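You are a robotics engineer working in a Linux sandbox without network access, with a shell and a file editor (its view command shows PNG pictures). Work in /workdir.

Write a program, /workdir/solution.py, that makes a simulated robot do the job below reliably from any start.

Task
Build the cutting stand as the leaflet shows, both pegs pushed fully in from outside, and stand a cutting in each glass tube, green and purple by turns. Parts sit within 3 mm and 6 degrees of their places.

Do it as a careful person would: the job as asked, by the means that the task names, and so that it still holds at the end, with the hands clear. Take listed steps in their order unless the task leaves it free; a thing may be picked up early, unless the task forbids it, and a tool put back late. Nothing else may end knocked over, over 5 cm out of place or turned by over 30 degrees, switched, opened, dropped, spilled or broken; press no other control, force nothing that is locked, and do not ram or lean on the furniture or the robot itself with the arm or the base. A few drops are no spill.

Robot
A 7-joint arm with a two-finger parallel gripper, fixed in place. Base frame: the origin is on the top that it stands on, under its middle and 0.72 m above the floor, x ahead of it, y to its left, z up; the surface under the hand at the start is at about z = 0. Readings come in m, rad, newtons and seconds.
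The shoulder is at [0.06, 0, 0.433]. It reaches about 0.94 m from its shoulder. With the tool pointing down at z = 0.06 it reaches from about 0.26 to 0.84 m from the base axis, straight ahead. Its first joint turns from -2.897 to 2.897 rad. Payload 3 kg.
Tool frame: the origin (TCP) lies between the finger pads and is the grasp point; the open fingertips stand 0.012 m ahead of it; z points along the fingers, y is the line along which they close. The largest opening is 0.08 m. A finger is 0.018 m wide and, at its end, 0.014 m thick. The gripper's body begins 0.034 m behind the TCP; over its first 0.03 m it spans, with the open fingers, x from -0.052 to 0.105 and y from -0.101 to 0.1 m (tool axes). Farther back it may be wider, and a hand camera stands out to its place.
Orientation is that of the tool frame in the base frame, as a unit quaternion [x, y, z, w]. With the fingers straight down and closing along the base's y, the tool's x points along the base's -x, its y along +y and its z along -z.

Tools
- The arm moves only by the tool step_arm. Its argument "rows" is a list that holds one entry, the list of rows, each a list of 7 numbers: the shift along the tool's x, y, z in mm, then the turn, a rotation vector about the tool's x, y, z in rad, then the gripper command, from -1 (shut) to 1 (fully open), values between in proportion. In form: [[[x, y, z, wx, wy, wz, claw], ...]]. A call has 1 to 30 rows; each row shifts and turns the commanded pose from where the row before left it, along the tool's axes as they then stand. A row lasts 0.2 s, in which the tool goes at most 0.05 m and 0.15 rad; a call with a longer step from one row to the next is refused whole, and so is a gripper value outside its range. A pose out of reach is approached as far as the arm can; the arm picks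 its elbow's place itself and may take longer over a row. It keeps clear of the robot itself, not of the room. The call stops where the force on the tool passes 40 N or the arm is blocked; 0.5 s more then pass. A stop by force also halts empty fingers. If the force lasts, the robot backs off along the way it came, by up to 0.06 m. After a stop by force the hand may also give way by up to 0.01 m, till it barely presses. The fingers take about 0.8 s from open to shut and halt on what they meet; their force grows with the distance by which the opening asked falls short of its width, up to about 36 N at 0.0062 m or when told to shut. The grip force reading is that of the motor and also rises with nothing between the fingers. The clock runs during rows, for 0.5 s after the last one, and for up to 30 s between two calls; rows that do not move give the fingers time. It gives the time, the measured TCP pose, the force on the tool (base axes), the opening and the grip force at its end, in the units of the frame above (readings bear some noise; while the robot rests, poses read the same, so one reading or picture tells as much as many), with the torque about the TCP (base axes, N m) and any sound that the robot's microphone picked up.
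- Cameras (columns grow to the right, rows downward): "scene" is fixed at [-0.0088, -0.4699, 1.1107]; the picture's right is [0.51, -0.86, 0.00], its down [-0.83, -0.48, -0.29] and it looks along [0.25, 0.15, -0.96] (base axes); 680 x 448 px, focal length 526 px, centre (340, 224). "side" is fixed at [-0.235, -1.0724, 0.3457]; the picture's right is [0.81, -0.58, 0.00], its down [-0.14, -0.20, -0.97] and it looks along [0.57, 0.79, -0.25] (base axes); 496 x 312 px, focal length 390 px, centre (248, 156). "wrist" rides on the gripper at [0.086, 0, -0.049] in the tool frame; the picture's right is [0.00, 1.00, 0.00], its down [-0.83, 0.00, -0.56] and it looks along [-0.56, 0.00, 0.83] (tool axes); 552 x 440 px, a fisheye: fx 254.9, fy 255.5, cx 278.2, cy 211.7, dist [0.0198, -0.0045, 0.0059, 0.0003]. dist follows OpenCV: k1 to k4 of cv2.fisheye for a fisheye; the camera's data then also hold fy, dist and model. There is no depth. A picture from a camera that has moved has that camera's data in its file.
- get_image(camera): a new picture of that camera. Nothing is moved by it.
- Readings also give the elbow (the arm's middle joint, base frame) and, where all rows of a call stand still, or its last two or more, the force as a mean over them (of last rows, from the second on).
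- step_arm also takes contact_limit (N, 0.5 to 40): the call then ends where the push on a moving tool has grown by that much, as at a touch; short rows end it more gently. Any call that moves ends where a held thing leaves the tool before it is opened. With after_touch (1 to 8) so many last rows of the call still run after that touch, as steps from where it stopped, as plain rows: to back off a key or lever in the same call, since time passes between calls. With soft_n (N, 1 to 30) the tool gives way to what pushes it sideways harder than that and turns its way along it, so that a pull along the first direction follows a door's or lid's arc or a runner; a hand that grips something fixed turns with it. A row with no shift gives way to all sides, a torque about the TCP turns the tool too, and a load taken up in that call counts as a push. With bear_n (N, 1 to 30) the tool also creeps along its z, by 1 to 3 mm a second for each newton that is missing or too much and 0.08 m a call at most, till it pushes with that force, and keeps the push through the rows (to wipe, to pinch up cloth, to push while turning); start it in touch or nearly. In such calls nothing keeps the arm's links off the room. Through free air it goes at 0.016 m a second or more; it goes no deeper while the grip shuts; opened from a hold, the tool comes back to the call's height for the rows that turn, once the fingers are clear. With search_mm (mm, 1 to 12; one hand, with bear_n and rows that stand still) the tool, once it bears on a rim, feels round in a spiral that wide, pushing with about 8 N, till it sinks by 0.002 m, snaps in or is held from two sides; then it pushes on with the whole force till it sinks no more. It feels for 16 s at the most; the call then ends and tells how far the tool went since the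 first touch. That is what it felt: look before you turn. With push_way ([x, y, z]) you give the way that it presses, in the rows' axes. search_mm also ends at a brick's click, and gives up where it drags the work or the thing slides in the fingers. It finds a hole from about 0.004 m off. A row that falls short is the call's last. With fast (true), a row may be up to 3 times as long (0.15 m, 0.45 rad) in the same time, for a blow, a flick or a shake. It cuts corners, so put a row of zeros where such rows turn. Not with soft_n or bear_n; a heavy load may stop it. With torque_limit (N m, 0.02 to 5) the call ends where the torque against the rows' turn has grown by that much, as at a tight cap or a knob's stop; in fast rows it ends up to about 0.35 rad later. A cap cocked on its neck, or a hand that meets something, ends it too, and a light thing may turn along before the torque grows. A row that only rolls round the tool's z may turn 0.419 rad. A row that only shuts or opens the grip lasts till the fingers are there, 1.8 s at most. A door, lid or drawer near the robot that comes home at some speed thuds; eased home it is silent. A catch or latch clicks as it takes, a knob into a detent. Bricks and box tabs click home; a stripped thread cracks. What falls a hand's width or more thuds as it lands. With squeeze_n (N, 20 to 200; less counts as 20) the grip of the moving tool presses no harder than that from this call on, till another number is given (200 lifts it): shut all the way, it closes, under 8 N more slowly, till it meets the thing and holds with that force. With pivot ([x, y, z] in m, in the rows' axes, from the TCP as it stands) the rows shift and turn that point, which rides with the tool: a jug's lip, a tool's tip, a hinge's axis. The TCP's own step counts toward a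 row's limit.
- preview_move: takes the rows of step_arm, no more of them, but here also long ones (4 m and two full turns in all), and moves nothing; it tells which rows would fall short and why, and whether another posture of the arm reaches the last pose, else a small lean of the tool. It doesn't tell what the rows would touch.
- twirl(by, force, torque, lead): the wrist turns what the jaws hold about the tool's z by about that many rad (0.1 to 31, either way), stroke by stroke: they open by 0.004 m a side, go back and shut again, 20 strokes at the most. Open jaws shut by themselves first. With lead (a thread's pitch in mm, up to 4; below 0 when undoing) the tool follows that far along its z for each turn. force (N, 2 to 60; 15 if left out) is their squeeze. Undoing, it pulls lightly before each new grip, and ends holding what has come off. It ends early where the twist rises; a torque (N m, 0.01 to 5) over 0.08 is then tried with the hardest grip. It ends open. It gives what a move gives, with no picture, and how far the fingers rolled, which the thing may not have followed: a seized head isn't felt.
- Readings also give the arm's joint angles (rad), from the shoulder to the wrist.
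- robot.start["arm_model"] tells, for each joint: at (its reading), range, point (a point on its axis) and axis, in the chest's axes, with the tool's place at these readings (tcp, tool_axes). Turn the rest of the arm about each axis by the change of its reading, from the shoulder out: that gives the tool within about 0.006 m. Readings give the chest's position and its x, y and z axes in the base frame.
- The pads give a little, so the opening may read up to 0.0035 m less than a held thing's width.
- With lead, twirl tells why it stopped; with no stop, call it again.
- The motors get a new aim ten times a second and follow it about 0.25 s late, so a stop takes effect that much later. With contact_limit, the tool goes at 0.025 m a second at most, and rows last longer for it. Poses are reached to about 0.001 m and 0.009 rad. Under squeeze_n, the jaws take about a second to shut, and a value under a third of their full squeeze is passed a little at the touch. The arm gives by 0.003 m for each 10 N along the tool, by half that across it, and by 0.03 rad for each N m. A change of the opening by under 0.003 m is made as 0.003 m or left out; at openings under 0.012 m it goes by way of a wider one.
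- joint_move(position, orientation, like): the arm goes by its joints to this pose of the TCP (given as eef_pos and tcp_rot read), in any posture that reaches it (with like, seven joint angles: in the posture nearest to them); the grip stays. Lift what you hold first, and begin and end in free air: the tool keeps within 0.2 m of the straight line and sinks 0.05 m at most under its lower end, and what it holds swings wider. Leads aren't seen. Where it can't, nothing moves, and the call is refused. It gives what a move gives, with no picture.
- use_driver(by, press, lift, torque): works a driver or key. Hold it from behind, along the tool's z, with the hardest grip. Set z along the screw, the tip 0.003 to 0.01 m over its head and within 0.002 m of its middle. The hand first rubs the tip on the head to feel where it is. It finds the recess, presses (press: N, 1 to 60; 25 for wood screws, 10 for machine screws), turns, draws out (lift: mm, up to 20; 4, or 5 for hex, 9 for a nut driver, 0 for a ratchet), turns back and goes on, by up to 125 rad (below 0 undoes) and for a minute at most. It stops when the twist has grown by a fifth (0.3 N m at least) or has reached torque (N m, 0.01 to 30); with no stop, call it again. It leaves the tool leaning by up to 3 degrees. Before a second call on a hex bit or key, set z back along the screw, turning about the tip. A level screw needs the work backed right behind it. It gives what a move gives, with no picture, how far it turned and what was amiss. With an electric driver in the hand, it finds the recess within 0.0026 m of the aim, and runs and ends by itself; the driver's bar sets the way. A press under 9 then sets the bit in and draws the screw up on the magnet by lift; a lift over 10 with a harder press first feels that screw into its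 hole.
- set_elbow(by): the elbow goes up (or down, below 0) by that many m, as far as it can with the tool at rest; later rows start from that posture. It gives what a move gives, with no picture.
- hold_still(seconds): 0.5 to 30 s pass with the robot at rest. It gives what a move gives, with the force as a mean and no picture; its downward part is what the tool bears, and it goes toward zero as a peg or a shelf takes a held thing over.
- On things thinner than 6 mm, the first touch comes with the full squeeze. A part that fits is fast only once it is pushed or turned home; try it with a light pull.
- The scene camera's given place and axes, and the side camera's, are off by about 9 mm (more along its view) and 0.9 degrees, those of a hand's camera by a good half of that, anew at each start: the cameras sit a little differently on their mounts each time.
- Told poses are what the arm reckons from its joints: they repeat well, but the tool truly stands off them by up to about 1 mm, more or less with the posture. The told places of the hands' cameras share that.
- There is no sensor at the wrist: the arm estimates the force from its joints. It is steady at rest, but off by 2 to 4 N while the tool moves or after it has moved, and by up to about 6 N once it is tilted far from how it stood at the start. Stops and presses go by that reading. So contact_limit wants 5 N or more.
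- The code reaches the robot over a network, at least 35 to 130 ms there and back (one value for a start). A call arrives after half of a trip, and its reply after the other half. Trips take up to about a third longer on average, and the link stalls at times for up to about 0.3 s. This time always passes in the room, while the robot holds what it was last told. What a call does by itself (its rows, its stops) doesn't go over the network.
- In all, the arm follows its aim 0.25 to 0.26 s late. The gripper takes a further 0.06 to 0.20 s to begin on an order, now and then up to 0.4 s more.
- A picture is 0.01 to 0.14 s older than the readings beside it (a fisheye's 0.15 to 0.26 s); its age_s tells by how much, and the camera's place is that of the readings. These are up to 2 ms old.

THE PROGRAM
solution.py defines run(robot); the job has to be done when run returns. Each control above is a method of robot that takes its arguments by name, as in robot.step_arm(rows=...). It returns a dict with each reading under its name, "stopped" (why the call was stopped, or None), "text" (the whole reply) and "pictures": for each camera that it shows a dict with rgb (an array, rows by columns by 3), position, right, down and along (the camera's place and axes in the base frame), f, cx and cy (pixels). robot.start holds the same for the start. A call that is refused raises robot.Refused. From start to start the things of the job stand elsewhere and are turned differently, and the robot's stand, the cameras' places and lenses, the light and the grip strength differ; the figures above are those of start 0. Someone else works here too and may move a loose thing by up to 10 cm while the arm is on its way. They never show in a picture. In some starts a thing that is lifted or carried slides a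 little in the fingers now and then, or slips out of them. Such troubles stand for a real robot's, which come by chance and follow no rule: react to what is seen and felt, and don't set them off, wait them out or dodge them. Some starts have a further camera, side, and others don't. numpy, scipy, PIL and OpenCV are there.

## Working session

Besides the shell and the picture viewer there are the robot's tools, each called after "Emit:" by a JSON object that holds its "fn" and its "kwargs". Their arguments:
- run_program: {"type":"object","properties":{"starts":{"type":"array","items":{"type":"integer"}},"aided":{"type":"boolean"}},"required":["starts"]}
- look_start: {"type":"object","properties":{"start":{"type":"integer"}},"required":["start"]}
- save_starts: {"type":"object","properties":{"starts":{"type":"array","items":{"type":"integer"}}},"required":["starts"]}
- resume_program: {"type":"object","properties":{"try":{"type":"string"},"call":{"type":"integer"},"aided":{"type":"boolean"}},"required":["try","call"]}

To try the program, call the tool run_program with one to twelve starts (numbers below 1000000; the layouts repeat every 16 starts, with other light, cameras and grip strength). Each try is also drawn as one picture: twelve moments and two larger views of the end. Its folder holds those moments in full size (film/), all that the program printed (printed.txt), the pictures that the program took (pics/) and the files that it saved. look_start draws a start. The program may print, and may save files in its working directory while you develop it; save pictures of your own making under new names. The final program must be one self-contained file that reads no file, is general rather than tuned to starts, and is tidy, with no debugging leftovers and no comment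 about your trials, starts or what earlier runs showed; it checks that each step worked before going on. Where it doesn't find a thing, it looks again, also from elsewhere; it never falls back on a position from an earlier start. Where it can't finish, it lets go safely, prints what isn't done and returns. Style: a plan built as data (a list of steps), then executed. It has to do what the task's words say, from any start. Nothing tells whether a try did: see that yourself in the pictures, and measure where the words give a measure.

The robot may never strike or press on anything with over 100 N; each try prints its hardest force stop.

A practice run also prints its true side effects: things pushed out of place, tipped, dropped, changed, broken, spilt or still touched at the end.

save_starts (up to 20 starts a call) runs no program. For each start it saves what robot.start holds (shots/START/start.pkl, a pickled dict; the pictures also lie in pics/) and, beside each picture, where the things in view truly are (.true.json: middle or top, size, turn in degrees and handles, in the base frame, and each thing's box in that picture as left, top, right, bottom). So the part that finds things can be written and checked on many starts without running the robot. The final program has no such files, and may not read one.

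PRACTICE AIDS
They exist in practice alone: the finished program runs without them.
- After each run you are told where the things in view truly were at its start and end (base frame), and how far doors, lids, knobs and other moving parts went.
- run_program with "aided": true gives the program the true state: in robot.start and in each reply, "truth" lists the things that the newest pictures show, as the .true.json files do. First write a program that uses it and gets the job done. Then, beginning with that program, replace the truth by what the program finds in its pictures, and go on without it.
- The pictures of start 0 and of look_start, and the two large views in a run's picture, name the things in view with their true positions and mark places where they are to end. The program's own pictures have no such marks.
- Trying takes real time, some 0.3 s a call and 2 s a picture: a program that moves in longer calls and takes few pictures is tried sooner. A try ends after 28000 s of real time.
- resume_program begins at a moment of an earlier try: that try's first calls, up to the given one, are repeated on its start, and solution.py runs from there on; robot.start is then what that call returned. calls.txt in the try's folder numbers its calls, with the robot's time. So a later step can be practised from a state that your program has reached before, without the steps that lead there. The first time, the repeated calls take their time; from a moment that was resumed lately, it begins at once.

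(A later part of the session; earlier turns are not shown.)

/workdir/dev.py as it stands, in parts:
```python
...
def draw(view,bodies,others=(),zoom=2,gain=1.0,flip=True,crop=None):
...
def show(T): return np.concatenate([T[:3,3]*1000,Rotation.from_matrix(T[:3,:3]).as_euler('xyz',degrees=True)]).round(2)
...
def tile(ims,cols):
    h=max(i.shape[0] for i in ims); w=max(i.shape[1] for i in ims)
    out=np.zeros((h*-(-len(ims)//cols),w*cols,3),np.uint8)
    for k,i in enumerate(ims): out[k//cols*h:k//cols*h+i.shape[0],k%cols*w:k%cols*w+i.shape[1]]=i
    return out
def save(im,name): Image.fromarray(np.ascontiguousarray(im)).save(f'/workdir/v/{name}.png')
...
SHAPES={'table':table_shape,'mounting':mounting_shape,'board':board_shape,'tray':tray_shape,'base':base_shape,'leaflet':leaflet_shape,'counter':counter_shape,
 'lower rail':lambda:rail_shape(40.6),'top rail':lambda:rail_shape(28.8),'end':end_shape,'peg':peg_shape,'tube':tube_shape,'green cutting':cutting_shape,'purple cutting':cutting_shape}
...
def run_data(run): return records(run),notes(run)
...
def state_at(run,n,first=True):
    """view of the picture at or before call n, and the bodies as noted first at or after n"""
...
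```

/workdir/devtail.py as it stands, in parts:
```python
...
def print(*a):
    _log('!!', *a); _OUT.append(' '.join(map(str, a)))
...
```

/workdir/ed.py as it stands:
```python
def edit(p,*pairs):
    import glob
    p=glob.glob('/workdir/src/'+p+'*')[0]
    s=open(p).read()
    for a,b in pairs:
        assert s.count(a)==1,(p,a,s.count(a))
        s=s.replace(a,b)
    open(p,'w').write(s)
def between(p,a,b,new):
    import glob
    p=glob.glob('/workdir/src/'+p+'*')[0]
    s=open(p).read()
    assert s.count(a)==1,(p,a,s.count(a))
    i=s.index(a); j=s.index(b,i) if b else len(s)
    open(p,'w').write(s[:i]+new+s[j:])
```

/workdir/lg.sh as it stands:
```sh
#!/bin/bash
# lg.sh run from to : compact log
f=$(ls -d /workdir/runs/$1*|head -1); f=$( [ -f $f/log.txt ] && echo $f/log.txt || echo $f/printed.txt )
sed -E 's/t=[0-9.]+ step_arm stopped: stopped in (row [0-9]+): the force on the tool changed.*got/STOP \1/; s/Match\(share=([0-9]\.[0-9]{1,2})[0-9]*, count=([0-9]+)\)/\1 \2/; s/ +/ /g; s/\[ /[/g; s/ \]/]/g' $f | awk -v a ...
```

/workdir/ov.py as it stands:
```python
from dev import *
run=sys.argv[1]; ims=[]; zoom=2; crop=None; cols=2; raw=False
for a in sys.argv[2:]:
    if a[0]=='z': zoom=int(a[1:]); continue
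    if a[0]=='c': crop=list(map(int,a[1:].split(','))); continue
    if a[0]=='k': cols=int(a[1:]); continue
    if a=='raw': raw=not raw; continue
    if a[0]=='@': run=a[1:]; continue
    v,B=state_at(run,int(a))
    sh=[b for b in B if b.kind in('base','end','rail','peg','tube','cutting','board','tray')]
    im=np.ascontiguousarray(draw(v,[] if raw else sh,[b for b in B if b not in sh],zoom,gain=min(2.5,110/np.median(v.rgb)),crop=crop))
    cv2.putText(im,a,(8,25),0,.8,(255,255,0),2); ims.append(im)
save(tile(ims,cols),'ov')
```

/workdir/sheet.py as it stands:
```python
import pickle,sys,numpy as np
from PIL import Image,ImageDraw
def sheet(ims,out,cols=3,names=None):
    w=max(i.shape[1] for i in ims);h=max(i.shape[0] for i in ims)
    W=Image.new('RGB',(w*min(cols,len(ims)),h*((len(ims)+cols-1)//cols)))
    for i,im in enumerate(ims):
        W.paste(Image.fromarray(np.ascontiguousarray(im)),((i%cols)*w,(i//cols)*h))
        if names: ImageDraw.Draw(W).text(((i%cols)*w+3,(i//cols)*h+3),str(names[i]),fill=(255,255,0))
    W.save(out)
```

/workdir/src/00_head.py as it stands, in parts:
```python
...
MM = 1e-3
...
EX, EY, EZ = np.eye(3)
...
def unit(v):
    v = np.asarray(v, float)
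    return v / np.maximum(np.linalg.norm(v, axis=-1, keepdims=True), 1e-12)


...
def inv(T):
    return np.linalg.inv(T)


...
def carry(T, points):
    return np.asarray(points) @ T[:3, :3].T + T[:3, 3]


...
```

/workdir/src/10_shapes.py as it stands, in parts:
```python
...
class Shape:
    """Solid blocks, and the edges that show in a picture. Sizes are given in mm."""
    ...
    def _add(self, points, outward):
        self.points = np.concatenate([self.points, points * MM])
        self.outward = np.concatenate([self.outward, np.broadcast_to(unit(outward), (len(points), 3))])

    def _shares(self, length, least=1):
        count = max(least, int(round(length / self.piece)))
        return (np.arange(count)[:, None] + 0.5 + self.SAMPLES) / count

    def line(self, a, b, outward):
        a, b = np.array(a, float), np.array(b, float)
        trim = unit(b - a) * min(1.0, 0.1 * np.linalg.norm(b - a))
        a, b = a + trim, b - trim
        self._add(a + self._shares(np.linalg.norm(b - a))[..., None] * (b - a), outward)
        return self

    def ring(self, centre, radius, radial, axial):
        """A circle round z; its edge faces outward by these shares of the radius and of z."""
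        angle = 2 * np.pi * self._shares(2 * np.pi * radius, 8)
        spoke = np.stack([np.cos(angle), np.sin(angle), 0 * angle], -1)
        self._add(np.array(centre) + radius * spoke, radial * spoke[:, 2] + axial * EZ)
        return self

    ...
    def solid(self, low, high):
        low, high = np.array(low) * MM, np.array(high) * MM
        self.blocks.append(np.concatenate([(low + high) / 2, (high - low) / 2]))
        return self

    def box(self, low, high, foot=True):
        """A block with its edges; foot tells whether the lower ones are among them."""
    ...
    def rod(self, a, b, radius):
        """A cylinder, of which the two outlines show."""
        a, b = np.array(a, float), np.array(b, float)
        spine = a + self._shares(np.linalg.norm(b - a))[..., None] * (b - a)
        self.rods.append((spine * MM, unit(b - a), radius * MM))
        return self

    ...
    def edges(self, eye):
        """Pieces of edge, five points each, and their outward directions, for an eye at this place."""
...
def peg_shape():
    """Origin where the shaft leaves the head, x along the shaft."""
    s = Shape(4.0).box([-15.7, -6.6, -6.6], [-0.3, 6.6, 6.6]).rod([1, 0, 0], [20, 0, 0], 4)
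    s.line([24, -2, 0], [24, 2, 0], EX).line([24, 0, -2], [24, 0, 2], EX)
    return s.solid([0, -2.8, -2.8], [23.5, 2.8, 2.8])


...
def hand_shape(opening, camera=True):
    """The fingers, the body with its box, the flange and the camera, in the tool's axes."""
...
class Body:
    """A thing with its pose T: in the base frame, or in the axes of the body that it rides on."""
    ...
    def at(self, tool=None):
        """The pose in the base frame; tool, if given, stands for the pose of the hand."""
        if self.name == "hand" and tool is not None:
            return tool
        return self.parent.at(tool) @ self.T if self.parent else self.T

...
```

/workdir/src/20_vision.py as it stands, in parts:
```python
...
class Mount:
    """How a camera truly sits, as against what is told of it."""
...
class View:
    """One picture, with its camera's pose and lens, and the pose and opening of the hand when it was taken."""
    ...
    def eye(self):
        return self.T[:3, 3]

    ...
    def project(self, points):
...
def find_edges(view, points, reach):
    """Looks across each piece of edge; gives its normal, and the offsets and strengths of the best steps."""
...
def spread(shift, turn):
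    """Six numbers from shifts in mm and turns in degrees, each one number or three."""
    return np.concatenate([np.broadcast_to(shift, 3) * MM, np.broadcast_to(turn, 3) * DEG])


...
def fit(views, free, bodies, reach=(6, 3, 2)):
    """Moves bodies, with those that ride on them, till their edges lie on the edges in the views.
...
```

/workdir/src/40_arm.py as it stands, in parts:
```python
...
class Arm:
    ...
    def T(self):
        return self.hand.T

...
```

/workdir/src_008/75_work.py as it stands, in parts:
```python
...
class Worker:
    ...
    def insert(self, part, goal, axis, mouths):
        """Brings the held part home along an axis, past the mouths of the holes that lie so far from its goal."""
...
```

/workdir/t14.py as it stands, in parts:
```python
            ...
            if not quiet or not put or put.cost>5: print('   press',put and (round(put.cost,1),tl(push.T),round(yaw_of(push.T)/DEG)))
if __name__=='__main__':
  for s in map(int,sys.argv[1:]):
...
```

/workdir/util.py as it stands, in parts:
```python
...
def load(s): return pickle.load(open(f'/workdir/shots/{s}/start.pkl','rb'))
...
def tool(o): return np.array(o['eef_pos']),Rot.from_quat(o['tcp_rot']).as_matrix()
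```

View /workdir/v/ov.png

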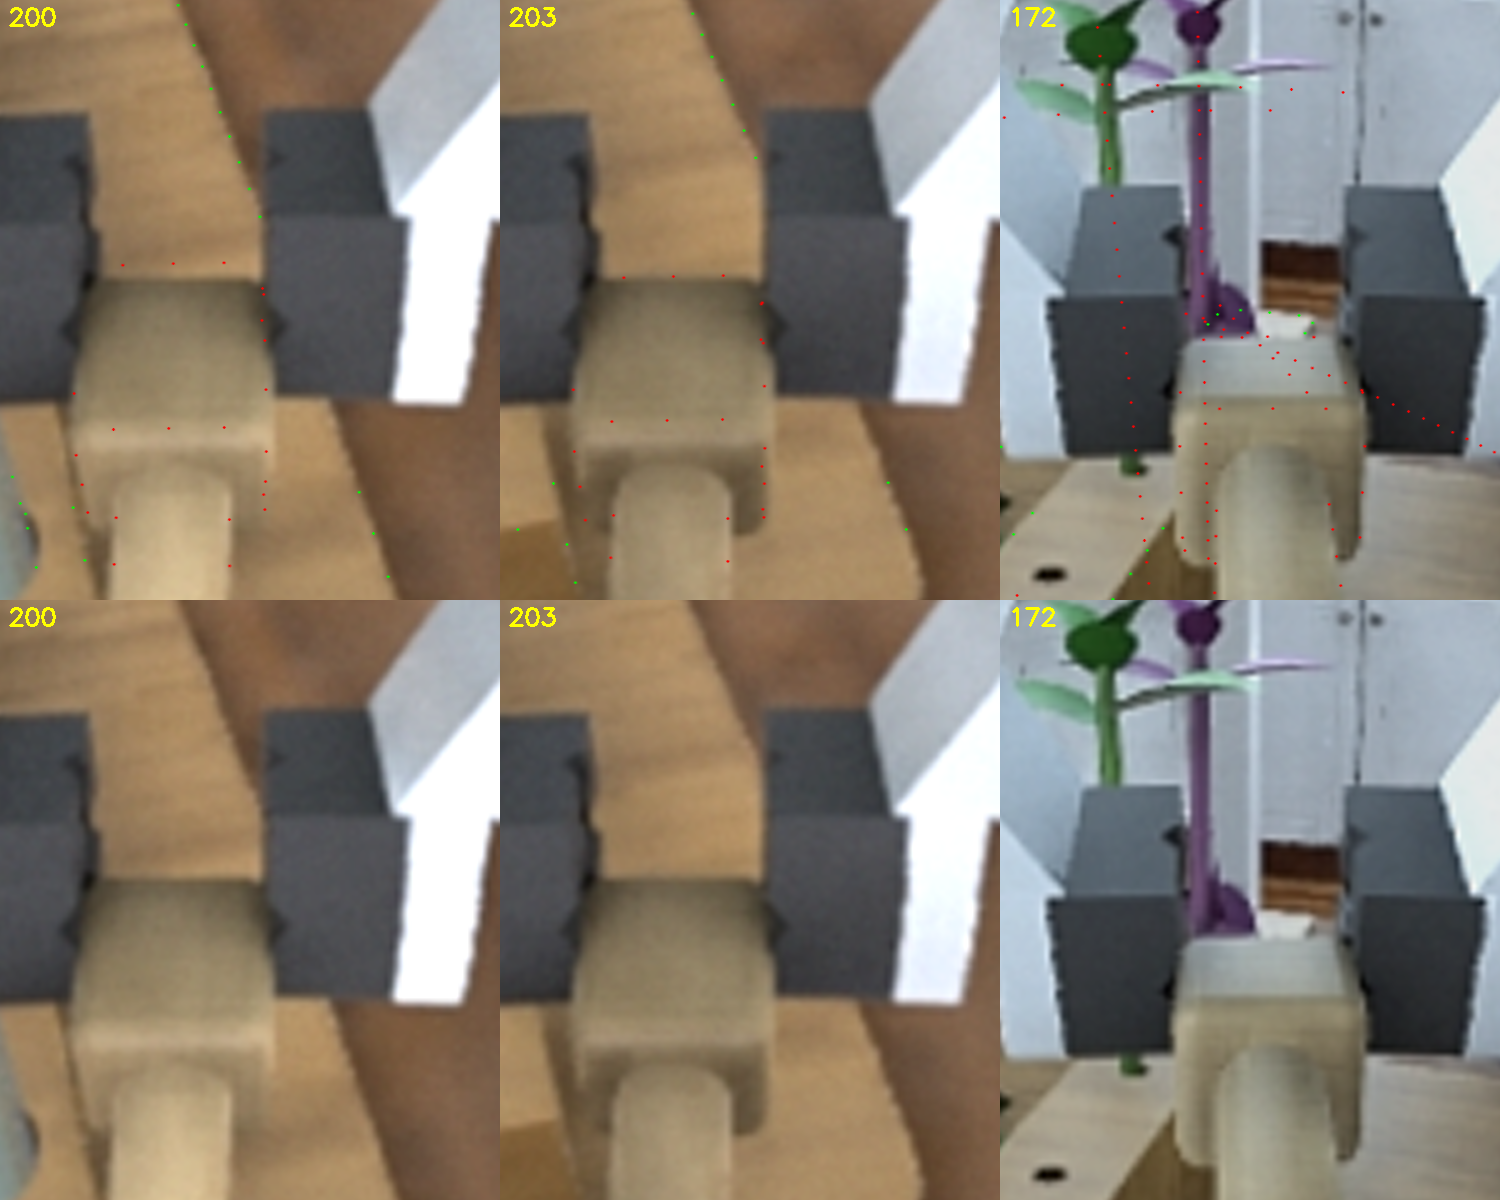

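```bash
cd /workdir && cat > /tmp/p1.py <<'E'
import sys; sys.path.insert(0,'/workdir')
from dev import *
ims=[]
for run,n in (('015_start12',200),('015_start9',172),('015_start12',192),('015_start12',258),('015_start9',206),('015_start14',207)):
    v,B=state_at(run,n,False)
    pegs=[b for b in B if b.kind=='peg']
    p=min(pegs,key=lambda b:np.linalg.norm(b.at(v.tool)[:3,3]-v.eye))
    c=v.project(carry(p.at(v.tool),[.006,0,0])).round().astype(int); r=int(0.028*255/np.linalg.norm(p.at(v.tool)[:3,3]-v.eye))+4
    crop=[max(c[0]-r,0),max(c[1]-r,0),c[0]+r,c[1]+r]
    im=draw(v,[],[],8,gain=min(2.5,110/np.median(v.rgb)),crop=crop)
    ims.append(cv2.resize(np.ascontiguousarray(im),(400,400),interpolation=cv2.INTER_AREA))
save(tile(ims,3),'ov')
E
python /tmp/p1.py
```

```text
(no output)
```

View /workdir/v/ov.png

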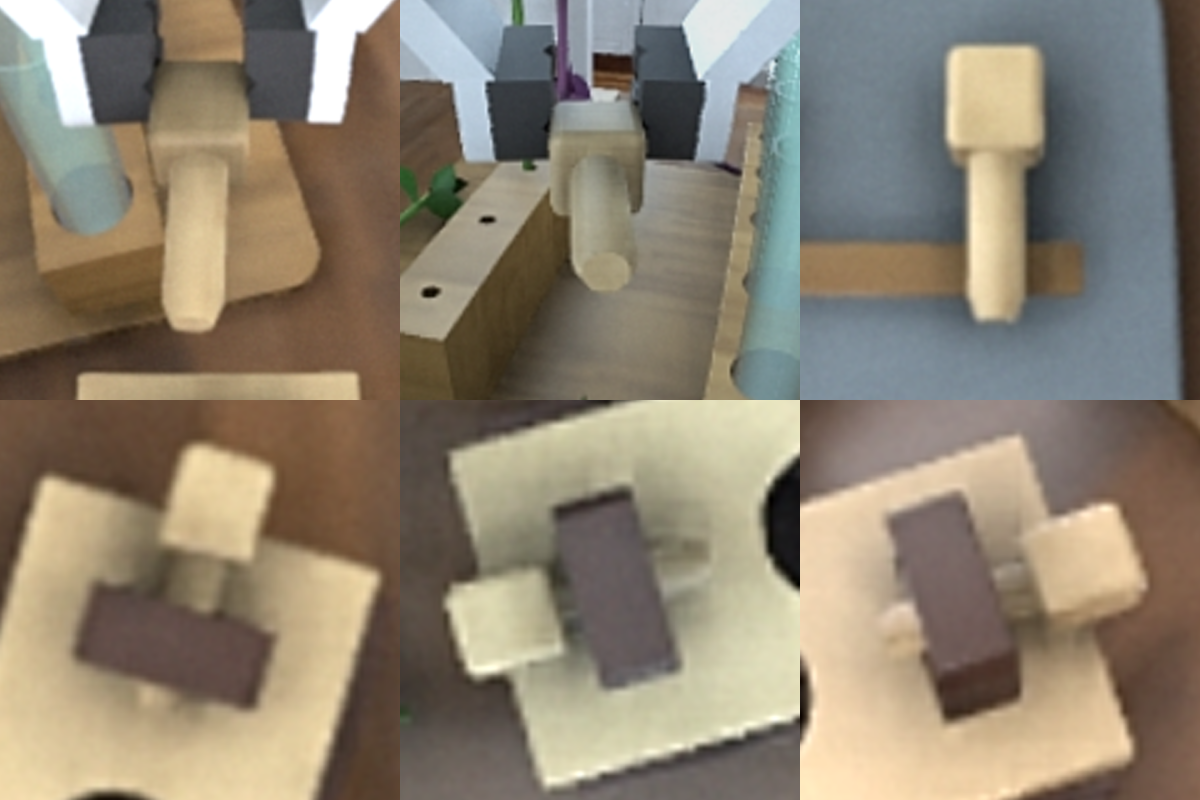

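```bash
cd /workdir && cat > /tmp/e.py <<'E'
import sys; sys.path.insert(0,'/workdir')
from ed import edit,between
edit('10',
('''    def ring(self, centre, radius, radial, axial):
        """A circle round z; its edge faces outward by these shares of the radius and of z."""
        angle = 2 * np.pi * self._shares(2 * np.pi * radius, 8)
        spoke = np.stack([np.cos(angle), np.sin(angle), 0 * angle], -1)
        self._add(np.array(centre) + radius * spoke, radial * spoke[:, 2] + axial * EZ)
''','''    def ring(self, centre, radius, radial, axial, axis=2):
        """A circle round an axis; its edge faces outward by these shares of the radius and of the axis."""
        angle = 2 * np.pi * self._shares(2 * np.pi * radius, 12)
        spoke = np.roll(np.stack([0 * angle, np.cos(angle), np.sin(angle)], -1), axis, -1)
        self._add(np.array(centre) + radius * spoke, radial * spoke[:, 2] + axial * np.eye(3)[axis])
'''),
('''    def rod(self, a, b, radius):
        """A cylinder, of which the two outlines show."""
        a, b = np.array(a, float), np.array(b, float)
        spine = a + self._shares(np.linalg.norm(b - a))[..., None] * (b - a)
        self.rods.append((spine * MM, unit(b - a), radius * MM))
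        return self
''','''    def rod(self, a, b, radius, facing=(0, 0, 0)):
        """A cylinder, or the quarter of one that faces this way, of which the outlines show."""
        a, b = np.array(a, float), np.array(b, float)
        spine = a + self._shares(np.linalg.norm(b - a))[..., None] * (b - a)
        self.rods.append((spine * MM, unit(b - a), radius * MM, unit(facing)))
        return self

    def cushion(self, centre, half, fillet):
        """A block with rounded edges."""
        centre, core = np.array(centre), np.array(half) - fillet
        for axis, *sides in itertools.product(range(3), (-1, 1), (-1, 1)):
            facing, along = np.roll([0, *sides], axis), np.eye(3)[axis]
            self.rod(centre + core * (facing - along), centre + core * (facing + along), fillet, facing)
        return self.solid(centre - core - 0.7 * fillet, centre + core + 0.7 * fillet)
'''),
('''        for spine, axis, radius in self.rods:''','''        for spine, axis, radius, facing in self.rods:'''),
('''                points.append(spine + radius * normal)
                outward.append(np.tile(normal, (len(spine), 1)))
''','''                if (normal - 0.68 * facing) @ facing >= 0:
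                    points.append(spine + radius * normal)
                    outward.append(np.tile(normal, (len(spine), 1)))
'''),
('''        for angle, radius, fillet in self.feet:''','''        for points_, normals in self.rims:
            seen = ((eye - points_[:, 2]) * normals).sum(-1) > 0
            seen = seen[0] != seen[1]
            points.append(points_[seen])
            outward.append(normals.sum(0)[seen] / 2)
        for angle, radius, fillet in self.feet:''') if False else ('''        for angle, radius, fillet in self.feet:''','''        for angle, radius, fillet in self.feet:'''),
)
E
python /tmp/e.py; cat > /tmp/p2.py <<'E'
import sys; sys.path.insert(0,'/workdir')
from dev import *
import re,subprocess
cases=[]
for run in ('013_start4','015_start4','015_start9','015_start12','015_start14'):
    L,N=run_data(run); last=None; k=0
    for n,txt,st in N:
        held=[b for b in st['bodies'] if b[1]=='peg' and b[5]=='hand']
        if txt=='width': k=0; anchor=None
        if held and txt.strip()=='held':
            k+=1
            if k<=2:
                v,B=state_at(run,n); grip=st['grip'][0]
                cases.append((run,n,v,B,grip))
        if txt=='recognise':
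            v,B=state_at(run,n)
            p=min([b for b in B if b.kind in('peg','end','rail','tube','cutting')],key=lambda b:np.linalg.norm(b.at(v.tool)[:3,3]-v.tool[:3,3]))
            if p.kind=='peg': cases.append((run,n,v,B,None))
for c in cases:
    c[2].hand=None
    for b in c[3]: b.shape=None
import copyreg
pickle.dump([(r,n,dict(v.__dict__,mount=v.mount.T),[(b.name,b.kind,b.at(v.tool),b.par) for b in B],g) for r,n,v,B,g in cases],open('/tmp/pegcases.pkl','wb'))
print([(c[0],c[1],c[4] is not None) for c in cases])
E
python /tmp/p2.py
```

```text
[('013_start4', 191, False), ('013_start4', 199, True), ('013_start4', 202, True), ('013_start4', 228, False), ('013_start4', 237, True), ('013_start4', 240, True), ('013_start4', 477, False), ('015_start4', 178, False), ('015_start4', 187, True), ('015_start4', 190, True), ('015_start9', 163, False), ('015_start9', 171, True), ('015_start9', 175, True), ('015_start9', 230, False), ('015_start9', 239, True), ('015_start9', 242, True), ('015_start9', 301, False), ('015_start9', 601, False), ('015_start9', 636, False), ('015_start12', 192, False), ('015_start12', 200, True), ('015_start12', 203, True), ('015_start12', 272, False), ('015_start12', 280, True), ('015_start12', 292, False), ('015_start12', 300, True), ('015_start12', 303, True), ('015_start12', 459, False), ('015_start12', 467, True), ('015_start12', 472, True), ('015_start12', 539, False), ('015_start12', 548, False), ('015_start12', 1048, False), ('015_start12', 1072, False), ('015_start12', 1081, False), ('015_start14', 169, False), ('015_start14', 177, True), ('015_start14', 180, True), ('015_start14', 221, False), ('015_start14', 229, True), ('015_start14', 232, True), ('015_start14', 317, False), ('015_start14', 1163, False), ('015_start14', 1260, False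), ('015_start14', 1430, False)]
```

```bash
cd /workdir && cat > /tmp/p3.py <<'E'
import sys; sys.path.insert(0,'/workdir')
from dev import *
C=[]
for r,n,d,B,g in pickle.load(open('/tmp/pegcases.pkl','rb')):
    if n>300 and not (r=='015_start12' and n<480): continue
    v=View.__new__(View); v.__dict__.update(d); m=Mount(); m.T=d['mount']; v.mount=m
    L,_=run_data(r); k=n
    while isinstance(L[k][2],str) or 'width' not in L[k][2]: k-=1
    v.hand=Body('hand',hand_shape(round(L[k][2]['width'],3),camera=False))
    bs=[Body(a,SHAPES[a](),W,kind=kd) for a,kd,W,par in B]
    p=min([b for b in bs if b.kind=='peg'],key=lambda b:np.linalg.norm(b.T[:3,3]-v.tool[:3,3]))
    if g is not None: p.T=v.tool@inv(g)
    C.append((r,n,v,p,bs,g,p.T.copy()))
def shape(half=7,ln=16,f=1.5,rs=4,xs=20.5,rt=2.8,xt=24):
    s=Shape(4.0).cushion([-ln/2,0,0],[ln/2,half,half],f).rod([1,0,0],[xs,0,0],rs)
    s.ring([xt,0,0],rt,0.3,1,0).ring([xs,0,0],rs,1,0,0)
    return s.solid([0,-2.8,-2.8],[xt-.3,2.8,2.8])
def score(sh,verbose=False):
    tot=[];
    for r,n,v,p,bs,g,T0 in C:
        p.shape=sh; p.T=T0.copy()
        m=fit([v],[(p,T0,spread(1,1.0))],bs,(4,3,2,2))[p]
        P=v.edges(p,bs); _,w,s=find_edges(v,P,2)
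        e=(s*np.exp(-(w/.5)**2)).max(1)
        tot.append(e.mean())
        if verbose: print(r,n,g is not None,m,round(e.mean(),2),show(inv(T0)@p.T))
    return np.mean(tot)
if __name__=='__main__':
    print('old',score(peg_shape()))
    P=dict(half=7,ln=16,f=1.5,rs=4,xs=20.5,rt=2.8,xt=24)
    for it in range(2):
        for k,st in dict(half=.15,ln=.3,f=.4,rs=.15,xs=.7,rt=.3,xt=.3).items():
            vals=[P[k]+st*j for j in (-2,-1,0,1,2)]
            sc=[score(shape(**dict(P,**{k:x}))) for x in vals]
            P[k]=vals[int(np.argmax(sc))]; print(k,np.array(vals),np.array(sc))
    print(P); score(shape(**P),True)
    ims=[]
    for r,n,v,p,bs,g,T0 in [c for c in C if (c[0][-2:],c[1]) in (('12',200),('t9',171),('12',303),('12',292),('t4',187),('14',177))]:
        c=v.project(carry(p.T,[.006,0,0])).round().astype(int); rr=int(0.028*255/np.linalg.norm(p.T[:3,3]-v.eye))+4
        im=draw(v,[p],[b for b in bs if b is not p],5,gain=min(2.5,110/np.median(v.rgb)),crop=[max(c[0]-rr,0),max(c[1]-rr,0),c[0]+rr,c[1]+rr])
        ims.append(cv2.resize(np.ascontiguousarray(im),(450,450),interpolation=cv2.INTER_CUBIC))
    save(tile(ims,3),'ov')
E
time python /tmp/p3.py
```

```text
old 0.5555466569977107
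half [6.7  6.85 7.   7.15 7.3 ] [0.609 0.667 0.664 0.608 0.541]
ln [15.4 15.7 16.  16.3 16.6] [0.667 0.67  0.667 0.664 0.658]
f [0.7 1.1 1.5 1.9 2.3] [0.654 0.669 0.67  0.657 0.637]
rs [3.7  3.85 4.   4.15 4.3 ] [0.553 0.608 0.67  0.675 0.611]
xs [19.1 19.8 20.5 21.2 21.9] [0.664 0.672 0.675 0.669 0.65 ]
rt [2.2 2.5 2.8 3.1 3.4] [0.633 0.647 0.675 0.615 0.605]
xt [23.4 23.7 24.  24.3 24.6] [0.673 0.675 0.675 0.668 0.648]
half [6.55 6.7  6.85 7.   7.15] [0.565 0.614 0.675 0.681 0.641]
ln [15.1 15.4 15.7 16.  16.3] [0.662 0.675 0.681 0.684 0.682]
f [0.7 1.1 1.5 1.9 2.3] [0.611 0.655 0.684 0.701 0.688]
rs [3.85 4.   4.15 4.3  4.45] [0.623 0.693 0.701 0.637 0.593]
xs [19.1 19.8 20.5 21.2 21.9] [0.69  0.7   0.701 0.69  0.666]
rt [2.2 2.5 2.8 3.1 3.4] [0.651 0.663 0.701 0.64  0.632]
xt [23.1 23.4 23.7 24.  24.3] [0.681 0.697 0.701 0.702 0.692]
{'half': 7.0, 'ln': 16.0, 'f': 1.9, 'rs': 4.15, 'xs': 20.5, 'rt': 2.8, 'xt': 24.0}
013_start4 191 False Match(share=0.8368261419447605, count=44) 0.68 [-1.16  0.09  0.01 -0.04 -0.54 -0.29]
013_start4 199 True Match(share=0.7646503742875123, count=41) 0.54 [-1.04 -0.23 -0.61 -0.02 -0.36  0.14]
013_start4 202 True Match(share=0.7657521764437357, count=3) 0.73 [ 0.09  0.   -0.35  0.02 -0.08  0.01]
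013_start4 228 False Match(share=0.8734657706382725, count=44) 0.72 [-1.22 -0.11  0.13 -0.04 -0.43  0.45]
013_start4 237 True Match(share=0.8384295045057448, count=41) 0.57 [-1.14 -0.23 -0.3   0.07 -0.16 -0.13]
013_start4 240 True Match(share=0.9736398458480835, count=3) 0.97 [ 0.   -0.   -0.01  0.01 -0.    0.  ]
015_start4 178 False Match(share=0.8671609264139722, count=41) 0.7 [-0.85 -0.06 -0.3   0.1  -0.38  0.08]
015_start4 187 True Match(share=0.807528630870297, count=37) 0.67 [-0.9  -0.29 -0.63 -0.04 -0.46  0.18]
015_start4 190 True Match(share=0.9651403665542603, count=5) 0.85 [-0.01 -0.28 -0.27  0.01 -0.06  0.01]
015_start9 163 False Match(share=0.8430743495623271, count=45) 0.7 [-0.3   0.06  0.03  0.01  0.18 -0.21]
015_start9 171 True Match(share=0.8145068295118285, count=41) 0.56 [-0.55  0.1  -0.05 -0.11  0.16  0.8 ]
015_start9 175 True Match(share=0.9595583558082581, count=5) 0.88 [-0.06  0.04  0.1   0.03  0.03  0.01]
015_start9 230 False Match(share=0.8693466076653821, count=49) 0.75 [-0.44  0.09  0.15 -0.36 -0.05 -0.31]
015_start9 239 True Match(share=0.820589946900926, count=41) 0.68 [-0.4   0.05 -0.56 -0.06 -0.16  0.66]
015_start9 242 True Match(share=0.9814902901649475, count=5) 0.9 [ 0.04 -0.07 -0.45  0.03 -0.05  0.02]
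015_start12 192 False Match(share=0.8700496387858705, count=33) 0.71 [-0.06 -0.15  0.27  0.39  0.06  0.49]
015_start12 200 True Match(share=0.7718103895229953, count=42) 0.63 [ 0.23 -0.61 -0.33 -0.05 -0.25 -1.42]
015_start12 203 True Match(share=0.8345138240944255, count=22) 0.59 [ 0.27 -0.75 -0.3  -0.24 -0.03 -0.44]
015_start12 272 False Match(share=0.8318035244822859, count=50) 0.72 [-0.05 -0.21  0.14  0.08  0.31  0.63]
015_start12 280 True Match(share=0.7741134657365519, count=41) 0.57 [-0.41 -0.14  0.09  0.14  0.26  0.65]
015_start12 292 False Match(share=0.8998393580073216, count=36) 0.68 [ 0.52  0.15  0.13 -0.19  0.44 -0.13]
015_start12 300 True Match(share=0.6992565870285035, count=10) 0.65 [ 0.12  0.14  0.12  0.01 -0.11  0.05]
015_start12 303 True Match(share=0.8537756234407425, count=10) 0.71 [-0.06  0.21  0.23 -0.04  0.02  0.09]
015_start12 459 False Match(share=0.8238724958805638, count=32) 0.68 [ 0.18  0.11  0.06 -0.05  0.17 -0.19]
015_start12 467 True Match(share=0.8448545694351196, count=10) 0.66 [-0.16 -0.17 -0.27 -0.05 -0.2  -0.04]
015_start12 472 True Match(share=0.8357300281524658, count=10) 0.63 [-0.32  0.02 -0.28  0.03 -0.47  0.  ]
015_start14 169 False Match(share=0.7054113801203522, count=30) 0.5 [0.43 0.05 0.11 0.12 0.19 0.16]
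015_start14 177 True Match(share=0.8916799902915955, count=10) 0.79 [ 0.1   0.28 -0.    0.02  0.    0.09]
015_start14 180 True Match(share=0.9901034891605377, count=10) 0.85 [0.05 0.35 0.02 0.01 0.13 0.12]
015_start14 221 False Match(share=0.8557640946908108, count=30) 0.72 [ 0.23  0.03  0.01  0.05  0.02 -0.01]
015_start14 229 True Match(share=0.8244999217823511, count=41) 0.72 [ 0.41  0.01 -0.26  0.05 -0.21  0.45]
015_start14 232 True Match(share=0.9019431497195157, count=29) 0.78 [ 0.55  0.01  0.06  0.12 -0.01  0.37]
real	0m59.669s
user	0m57.088s
sys	0m1.386s
```

View /workdir/v/ov.png

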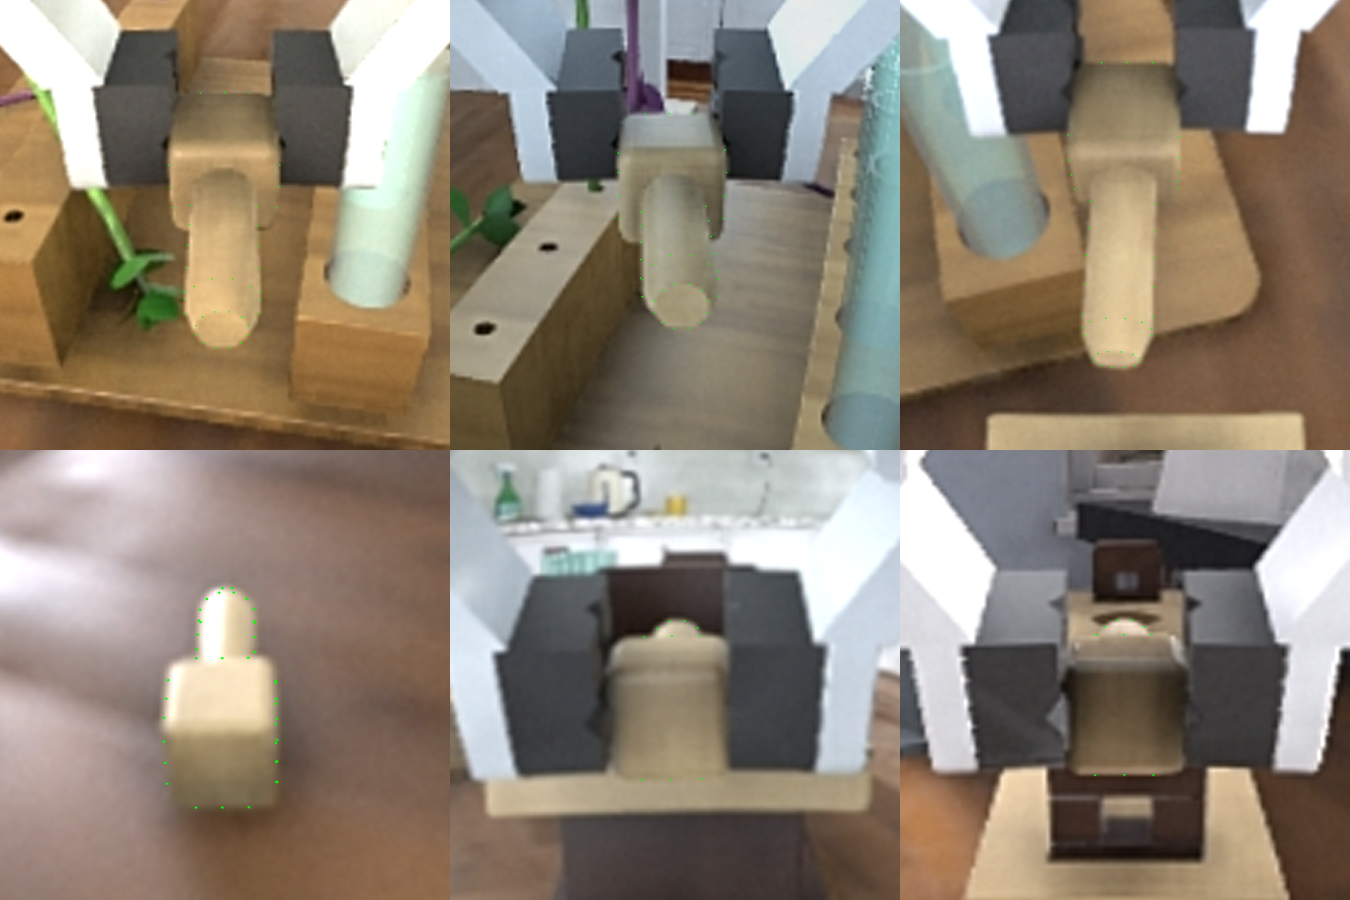

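```bash
cd /workdir && cat > /tmp/e.py <<'E'
import sys; sys.path.insert(0,'/workdir')
from ed import edit,between
edit('10',
('''    s = Shape(4.0).box([-15.7, -6.6, -6.6], [-0.3, 6.6, 6.6]).rod([1, 0, 0], [20, 0, 0], 4)
    s.line([24, -2, 0], [24, 2, 0], EX).line([24, 0, -2], [24, 0, 2], EX)
    return s.solid([0, -2.8, -2.8], [23.5, 2.8, 2.8])
''','''    s = Shape(4.0).cushion([-8, 0, 0], [8, 7, 7], 2).rod([1, 0, 0], [20.5, 0, 0], 4.1)
    s.ring([20.5, 0, 0], 4.1, 1, 0, axis=0).ring([24, 0, 0], 2.8, 0.3, 1, axis=0)
    return s.solid([0, -2.8, -2.8], [23.7, 2.8, 2.8])
'''))
E
python /tmp/e.py; ./lg.sh 015_start14 310 400 | grep -vE " land" | cut -c1-130 | head -90
```

```text
[311] held 0.94 8 [-0.06 0.15 0.36 -0.04 0.66 -0.04]
[311] stand 0.7 202 False [328.28 369.12 22.59 0.06 -0.02 64.92] lean 0.0
[311] home [-0.02 -0.14 -0.17]
[314] stand 0.85 262 False [328.8 368.72 22.39 0.01 0.03 64.91] lean -0.0
[314] sight tube 0.82 14 [0.23 -0.02 -0.18 0.06 0.3 0.]
[314] === step tube 3 in the stand t 483.4 cpu 67
[314] take tube True 0.0 [0. 0. 102. 180. 0. -90.]
[317] recognise tube 0.92 28 [-0.09 -0.3 0.57 -0.12 -0.08 0.]
[319] width 0.0252 squeeze 21.8 off [-0.28 -0.24 0.12 0.01 -0.09 0.04]
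[325] held 0.76 39 [0.23 0.05 -0.21 0.03 0.31 -0.04]
[325] stand 0.83 360 False [328.63 368.72 22.58 0.04 0.04 64.91] lean -0.0
[326] gate 71.0 tip 0 [0. 0. 0.]
[328] held 0.83 39 [0.2 0.08 -0.24 0.03 0.29 -0.04]
[328] stand 0.81 277 False [328.36 368.85 22.46 0. -0.01 64.88] lean -0.0
[328] before [0.09 -0.08 0.38]
[330] held 0.74 29 [0.11 0.09 -0.23 0.05 0.29 -0.04]
[330] stand 0.8 274 False [328.48 368.82 22.46 -0.02 0.04 64.85] lean -0.0
[330] inside [0. -0.13 -8.13]
[330] gate 29.0 tip 0 [0. 0. 0.]
[332] held 0.85 23 [0.11 0.12 -0.23 0.05 0.29 -0.04]
[332] stand 0.78 244 False [328.5 369.18 22.64 -0.01 -0.01 64.86] lean 0.0
[332] before [-0.02 -0.74 0.09]
 [333] STOP row 2 touch F=[0.2, -0.7, 0.4]
[335] held 0.82 21 [-0.06 0.13 -0.29 0.05 0.37 -0.04]
[335] stand 0.78 239 False [328.4 369.11 22.45 0.03 -0.03 64.86] lean 0.0
[335] inside [0.53 -0.72 1.14]
[335] gate 29.0 tip 0 [0. 0. 0.]
[337] held 0.85 23 [-0.07 0.11 -0.27 0.04 0.38 -0.04]
[337] stand 0.78 244 False [328.44 369.35 22.25 -0.04 -0. 64.86] lean -0.0
[337] before [-0.39 -0.03 0.52]
[339] held 0.91 17 [-0.06 0.11 -0.28 0.04 0.37 -0.04]
[339] stand 0.75 245 False [328.26 369. 22.56 -0.02 0.01 64.88] lean -0.0
[339] inside [0.13 0.35 -8.08]
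[341] held 0.91 11 [-0.12 0.09 -0.26 0.05 0.39 -0.04]
[341] stand 0.73 227 False [328.45 368.83 22.35 -0.02 0. 64.84] lean -0.0
[341] home [-0.56 0.11 0.31]
[344] stand 0.82 301 False [328.36 368.87 22.5 0.02 0. 64.86] lean 0.0
[344] sight tube 0.81 15 [0.09 -0.56 -0.59 0.38 -0.07 -0.]
[344] === step tube 4 in the stand t 530.7 cpu 74
[344] take tube True 0.4 [0. 0. 102. -180. 0. -135.]
[347] recognise tube 0.85 31 [-0.45 -0.21 0.52 -0.09 0.17 -0.]
[349] width 0.025 squeeze 21.7 off [0.33 0.56 -0.15 -0.08 0.18 0.07]
[354] held 0.57 41 [-2.34 0.22 0.36 0.26 -1.42 -0.07]
[354] stand 0.82 323 False [328.75 368.23 22.42 -0.05 -0.02 64.88] lean -0.0
[355] gate 71.0 tip 0 [0. 0. 0.]
[357] held 0.7 42 [-2.34 0.3 0.36 0.21 -1.42 -0.07]
[357] stand 0.76 323 False [329.2 368.52 22.5 -0.14 0.01 64.92] lean -0.0
[357] before [-0.61 0.31 -0.13]
 [358] STOP row 2 touch F=[-1.4, -0.1, 0.9]
[360] held 0.6 42 [-2.39 0.36 0.35 0.23 -1.43 -0.07]
[360] stand 0.74 324 False [329.04 368.39 22.09 -0.04 0.13 64.94] lean -0.0
[360] inside [-1.59 0.42 0.81]
[360] gate 71.0 tip 0 [0. 0. 0.]
[362] held 0.67 43 [-2.14 0.31 0.19 -0.07 -1.89 -0.07]
[362] stand 0.75 322 False [328.74 368.39 22.28 0.02 0.07 64.9] lean -0.0
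[362] before [-0.62 -0.79 0.43]
 [363] STOP row 2 touch F=[-0.5, -0.6, 1.4]
[365] held 0.67 42 [-2.1 0.29 0.17 -0.11 -1.91 -0.07]
[365] stand 0.73 317 False [329.21 369.5 22.16 0.04 0.13 64.93] lean 0.0
[365] inside [-1.77 -0.3 1.15]
[365] gate 71.0 tip 0 [-0.53 0.49 0.]
[367] held 0.78 42 [-1.89 0.27 -0.1 -0.23 -2.43 -0.07]
[367] stand 0.77 324 False [328.66 368.53 22.35 0.07 0.08 64.94] lean -0.0
[367] before [0.57 -0.28 -0.05]
 [368] STOP row 2 touch F=[-0.3, 0.1, 1.8]
[370] held 0.75 42 [-1.9 0.32 -0.14 -0.28 -2.4 -0.07]
[370] stand 0.71 319 False [329.62 370.36 22.29 0.03 0.1 64.94] lean 0.0
[370] inside [-1.88 0.12 1.33]
[370] gate 71.0 tip 0 [0.09 -1.01 0.]
[372] held 0.71 42 [-1.9 0.32 -0.12 -0.29 -2.41 -0.07]
[372] stand 0.79 322 False [328.65 368.42 22.08 0.09 0.1 65.06] lean 0.0
[372] before [1.68 0.15 0.]
[375] held 0.71 42 [-1.9 0.32 -0.13 -0.3 -2.41 -0.07]
[375] stand 0.76 328 False [328.68 368.58 22.11 0.13 0.07 64.92] lean 0.0
[375] before [-0.56 -0.2 0.5]
 [376] STOP row 2 touch F=[-1.3, -0.2, 1.9]
[378] held 0.57 42 [-1.85 0.33 -0.09 -0.2 -2.44 -0.07]
[378] stand 0.75 330 False [328.84 368.4 22.03 -0.02 0.11 64.91] lean -0.0
[378] inside [-0.65 -0.94 1.12]
[378] gate 71.0 tip 0 [0.76 0.99 0.]
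[383] held 0.79 41 [-3.6 -0.22 0.5 -0.7 -3.44 -0.07]
[383] stand 0.75 326 False [328.97 368.56 22.35 0.02 0.08 64.94] lean -0.0
[383] before [-3.44 1.66 -0.64]
[385] held 0.81 41 [-3.65 -0.23 0.52 -0.72 -3.42 -0.07]
[385] stand 0.77 318 False [328.9 368.43 22.16 0.04 0.05 64.95] lean -0.0
[385] before [-0.03 0.01 -0.02]
 [386] STOP row 2 touch F=[-0.9, 0.3, 2.3]
[388] held 0.76 41 [-4.17 -0.34 0.32 -0.88 -3.24 -0.07]
[388] stand 0.73 333 False [329.66 370.13 22.31 0.06 0.09 64.94] lean 0.0
[388] inside [-1.85 0.63 0.27]
```

```bash
cd /workdir && python ov.py 015_start14 c180,170,380,400 z2 k4 328 354 357 383 raw 328 354 357 383; ./lg.sh 015_start14 400 770 | grep -E "held|===|!!|take" | awk 'NR%9==0 || /===|!!|take/' | cut -c1-130 | head -40
```

```text
[420] held 0.88 40 [-0.39 0.1 -1.18 -0.27 -3.47 -0.08]
[445] held 0.72 40 [-0.74 0.2 -1.25 -0.13 -3.29 -0.08]
[469] held 0.7 38 [-0.75 0.2 -1.32 -0.2 -3.26 -0.08]
[494] held 0.76 39 [-2.81 -0.3 -1.1 0.14 -5.09 -0.07]
[519] held 0.69 20 [-0.1 0.14 -2.73 -0.13 -6.28 -0.07]
[545] held 0.74 19 [-0.39 0.18 -2.81 0.02 -1.47 -0.07]
[572] held 0.8 22 [-3.83 0.67 -1.65 0.38 -1.21 -0.07]
[597] held 0.83 23 [-3.65 0.74 -1.58 0.42 -1.28 -0.07]
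[620] held 0.74 22 [-3.56 0.66 -1.57 0.38 -1.33 -0.07]
[645] held 0.86 21 [-3.71 0.65 -1.71 0.39 -1.25 -0.07]
[674] held 0.86 21 [-4.6 0.9 -1.95 0.79 -4.44 -0.07]
[700] held 0.77 24 [-5.07 0.79 -2.24 0.74 -4.23 -0.07]
[730] held 0.61 24 [-6.11 0.28 -2.5 0.81 -6.8 -0.07]
[758] held 0.79 27 [-3.22 -0.29 -3.55 0.5 -13.47 -0.08]
!! tube 4 in the stand: the tube doesn't go in
[767] === step tube 5 in the stand t 979.4 cpu 169
```

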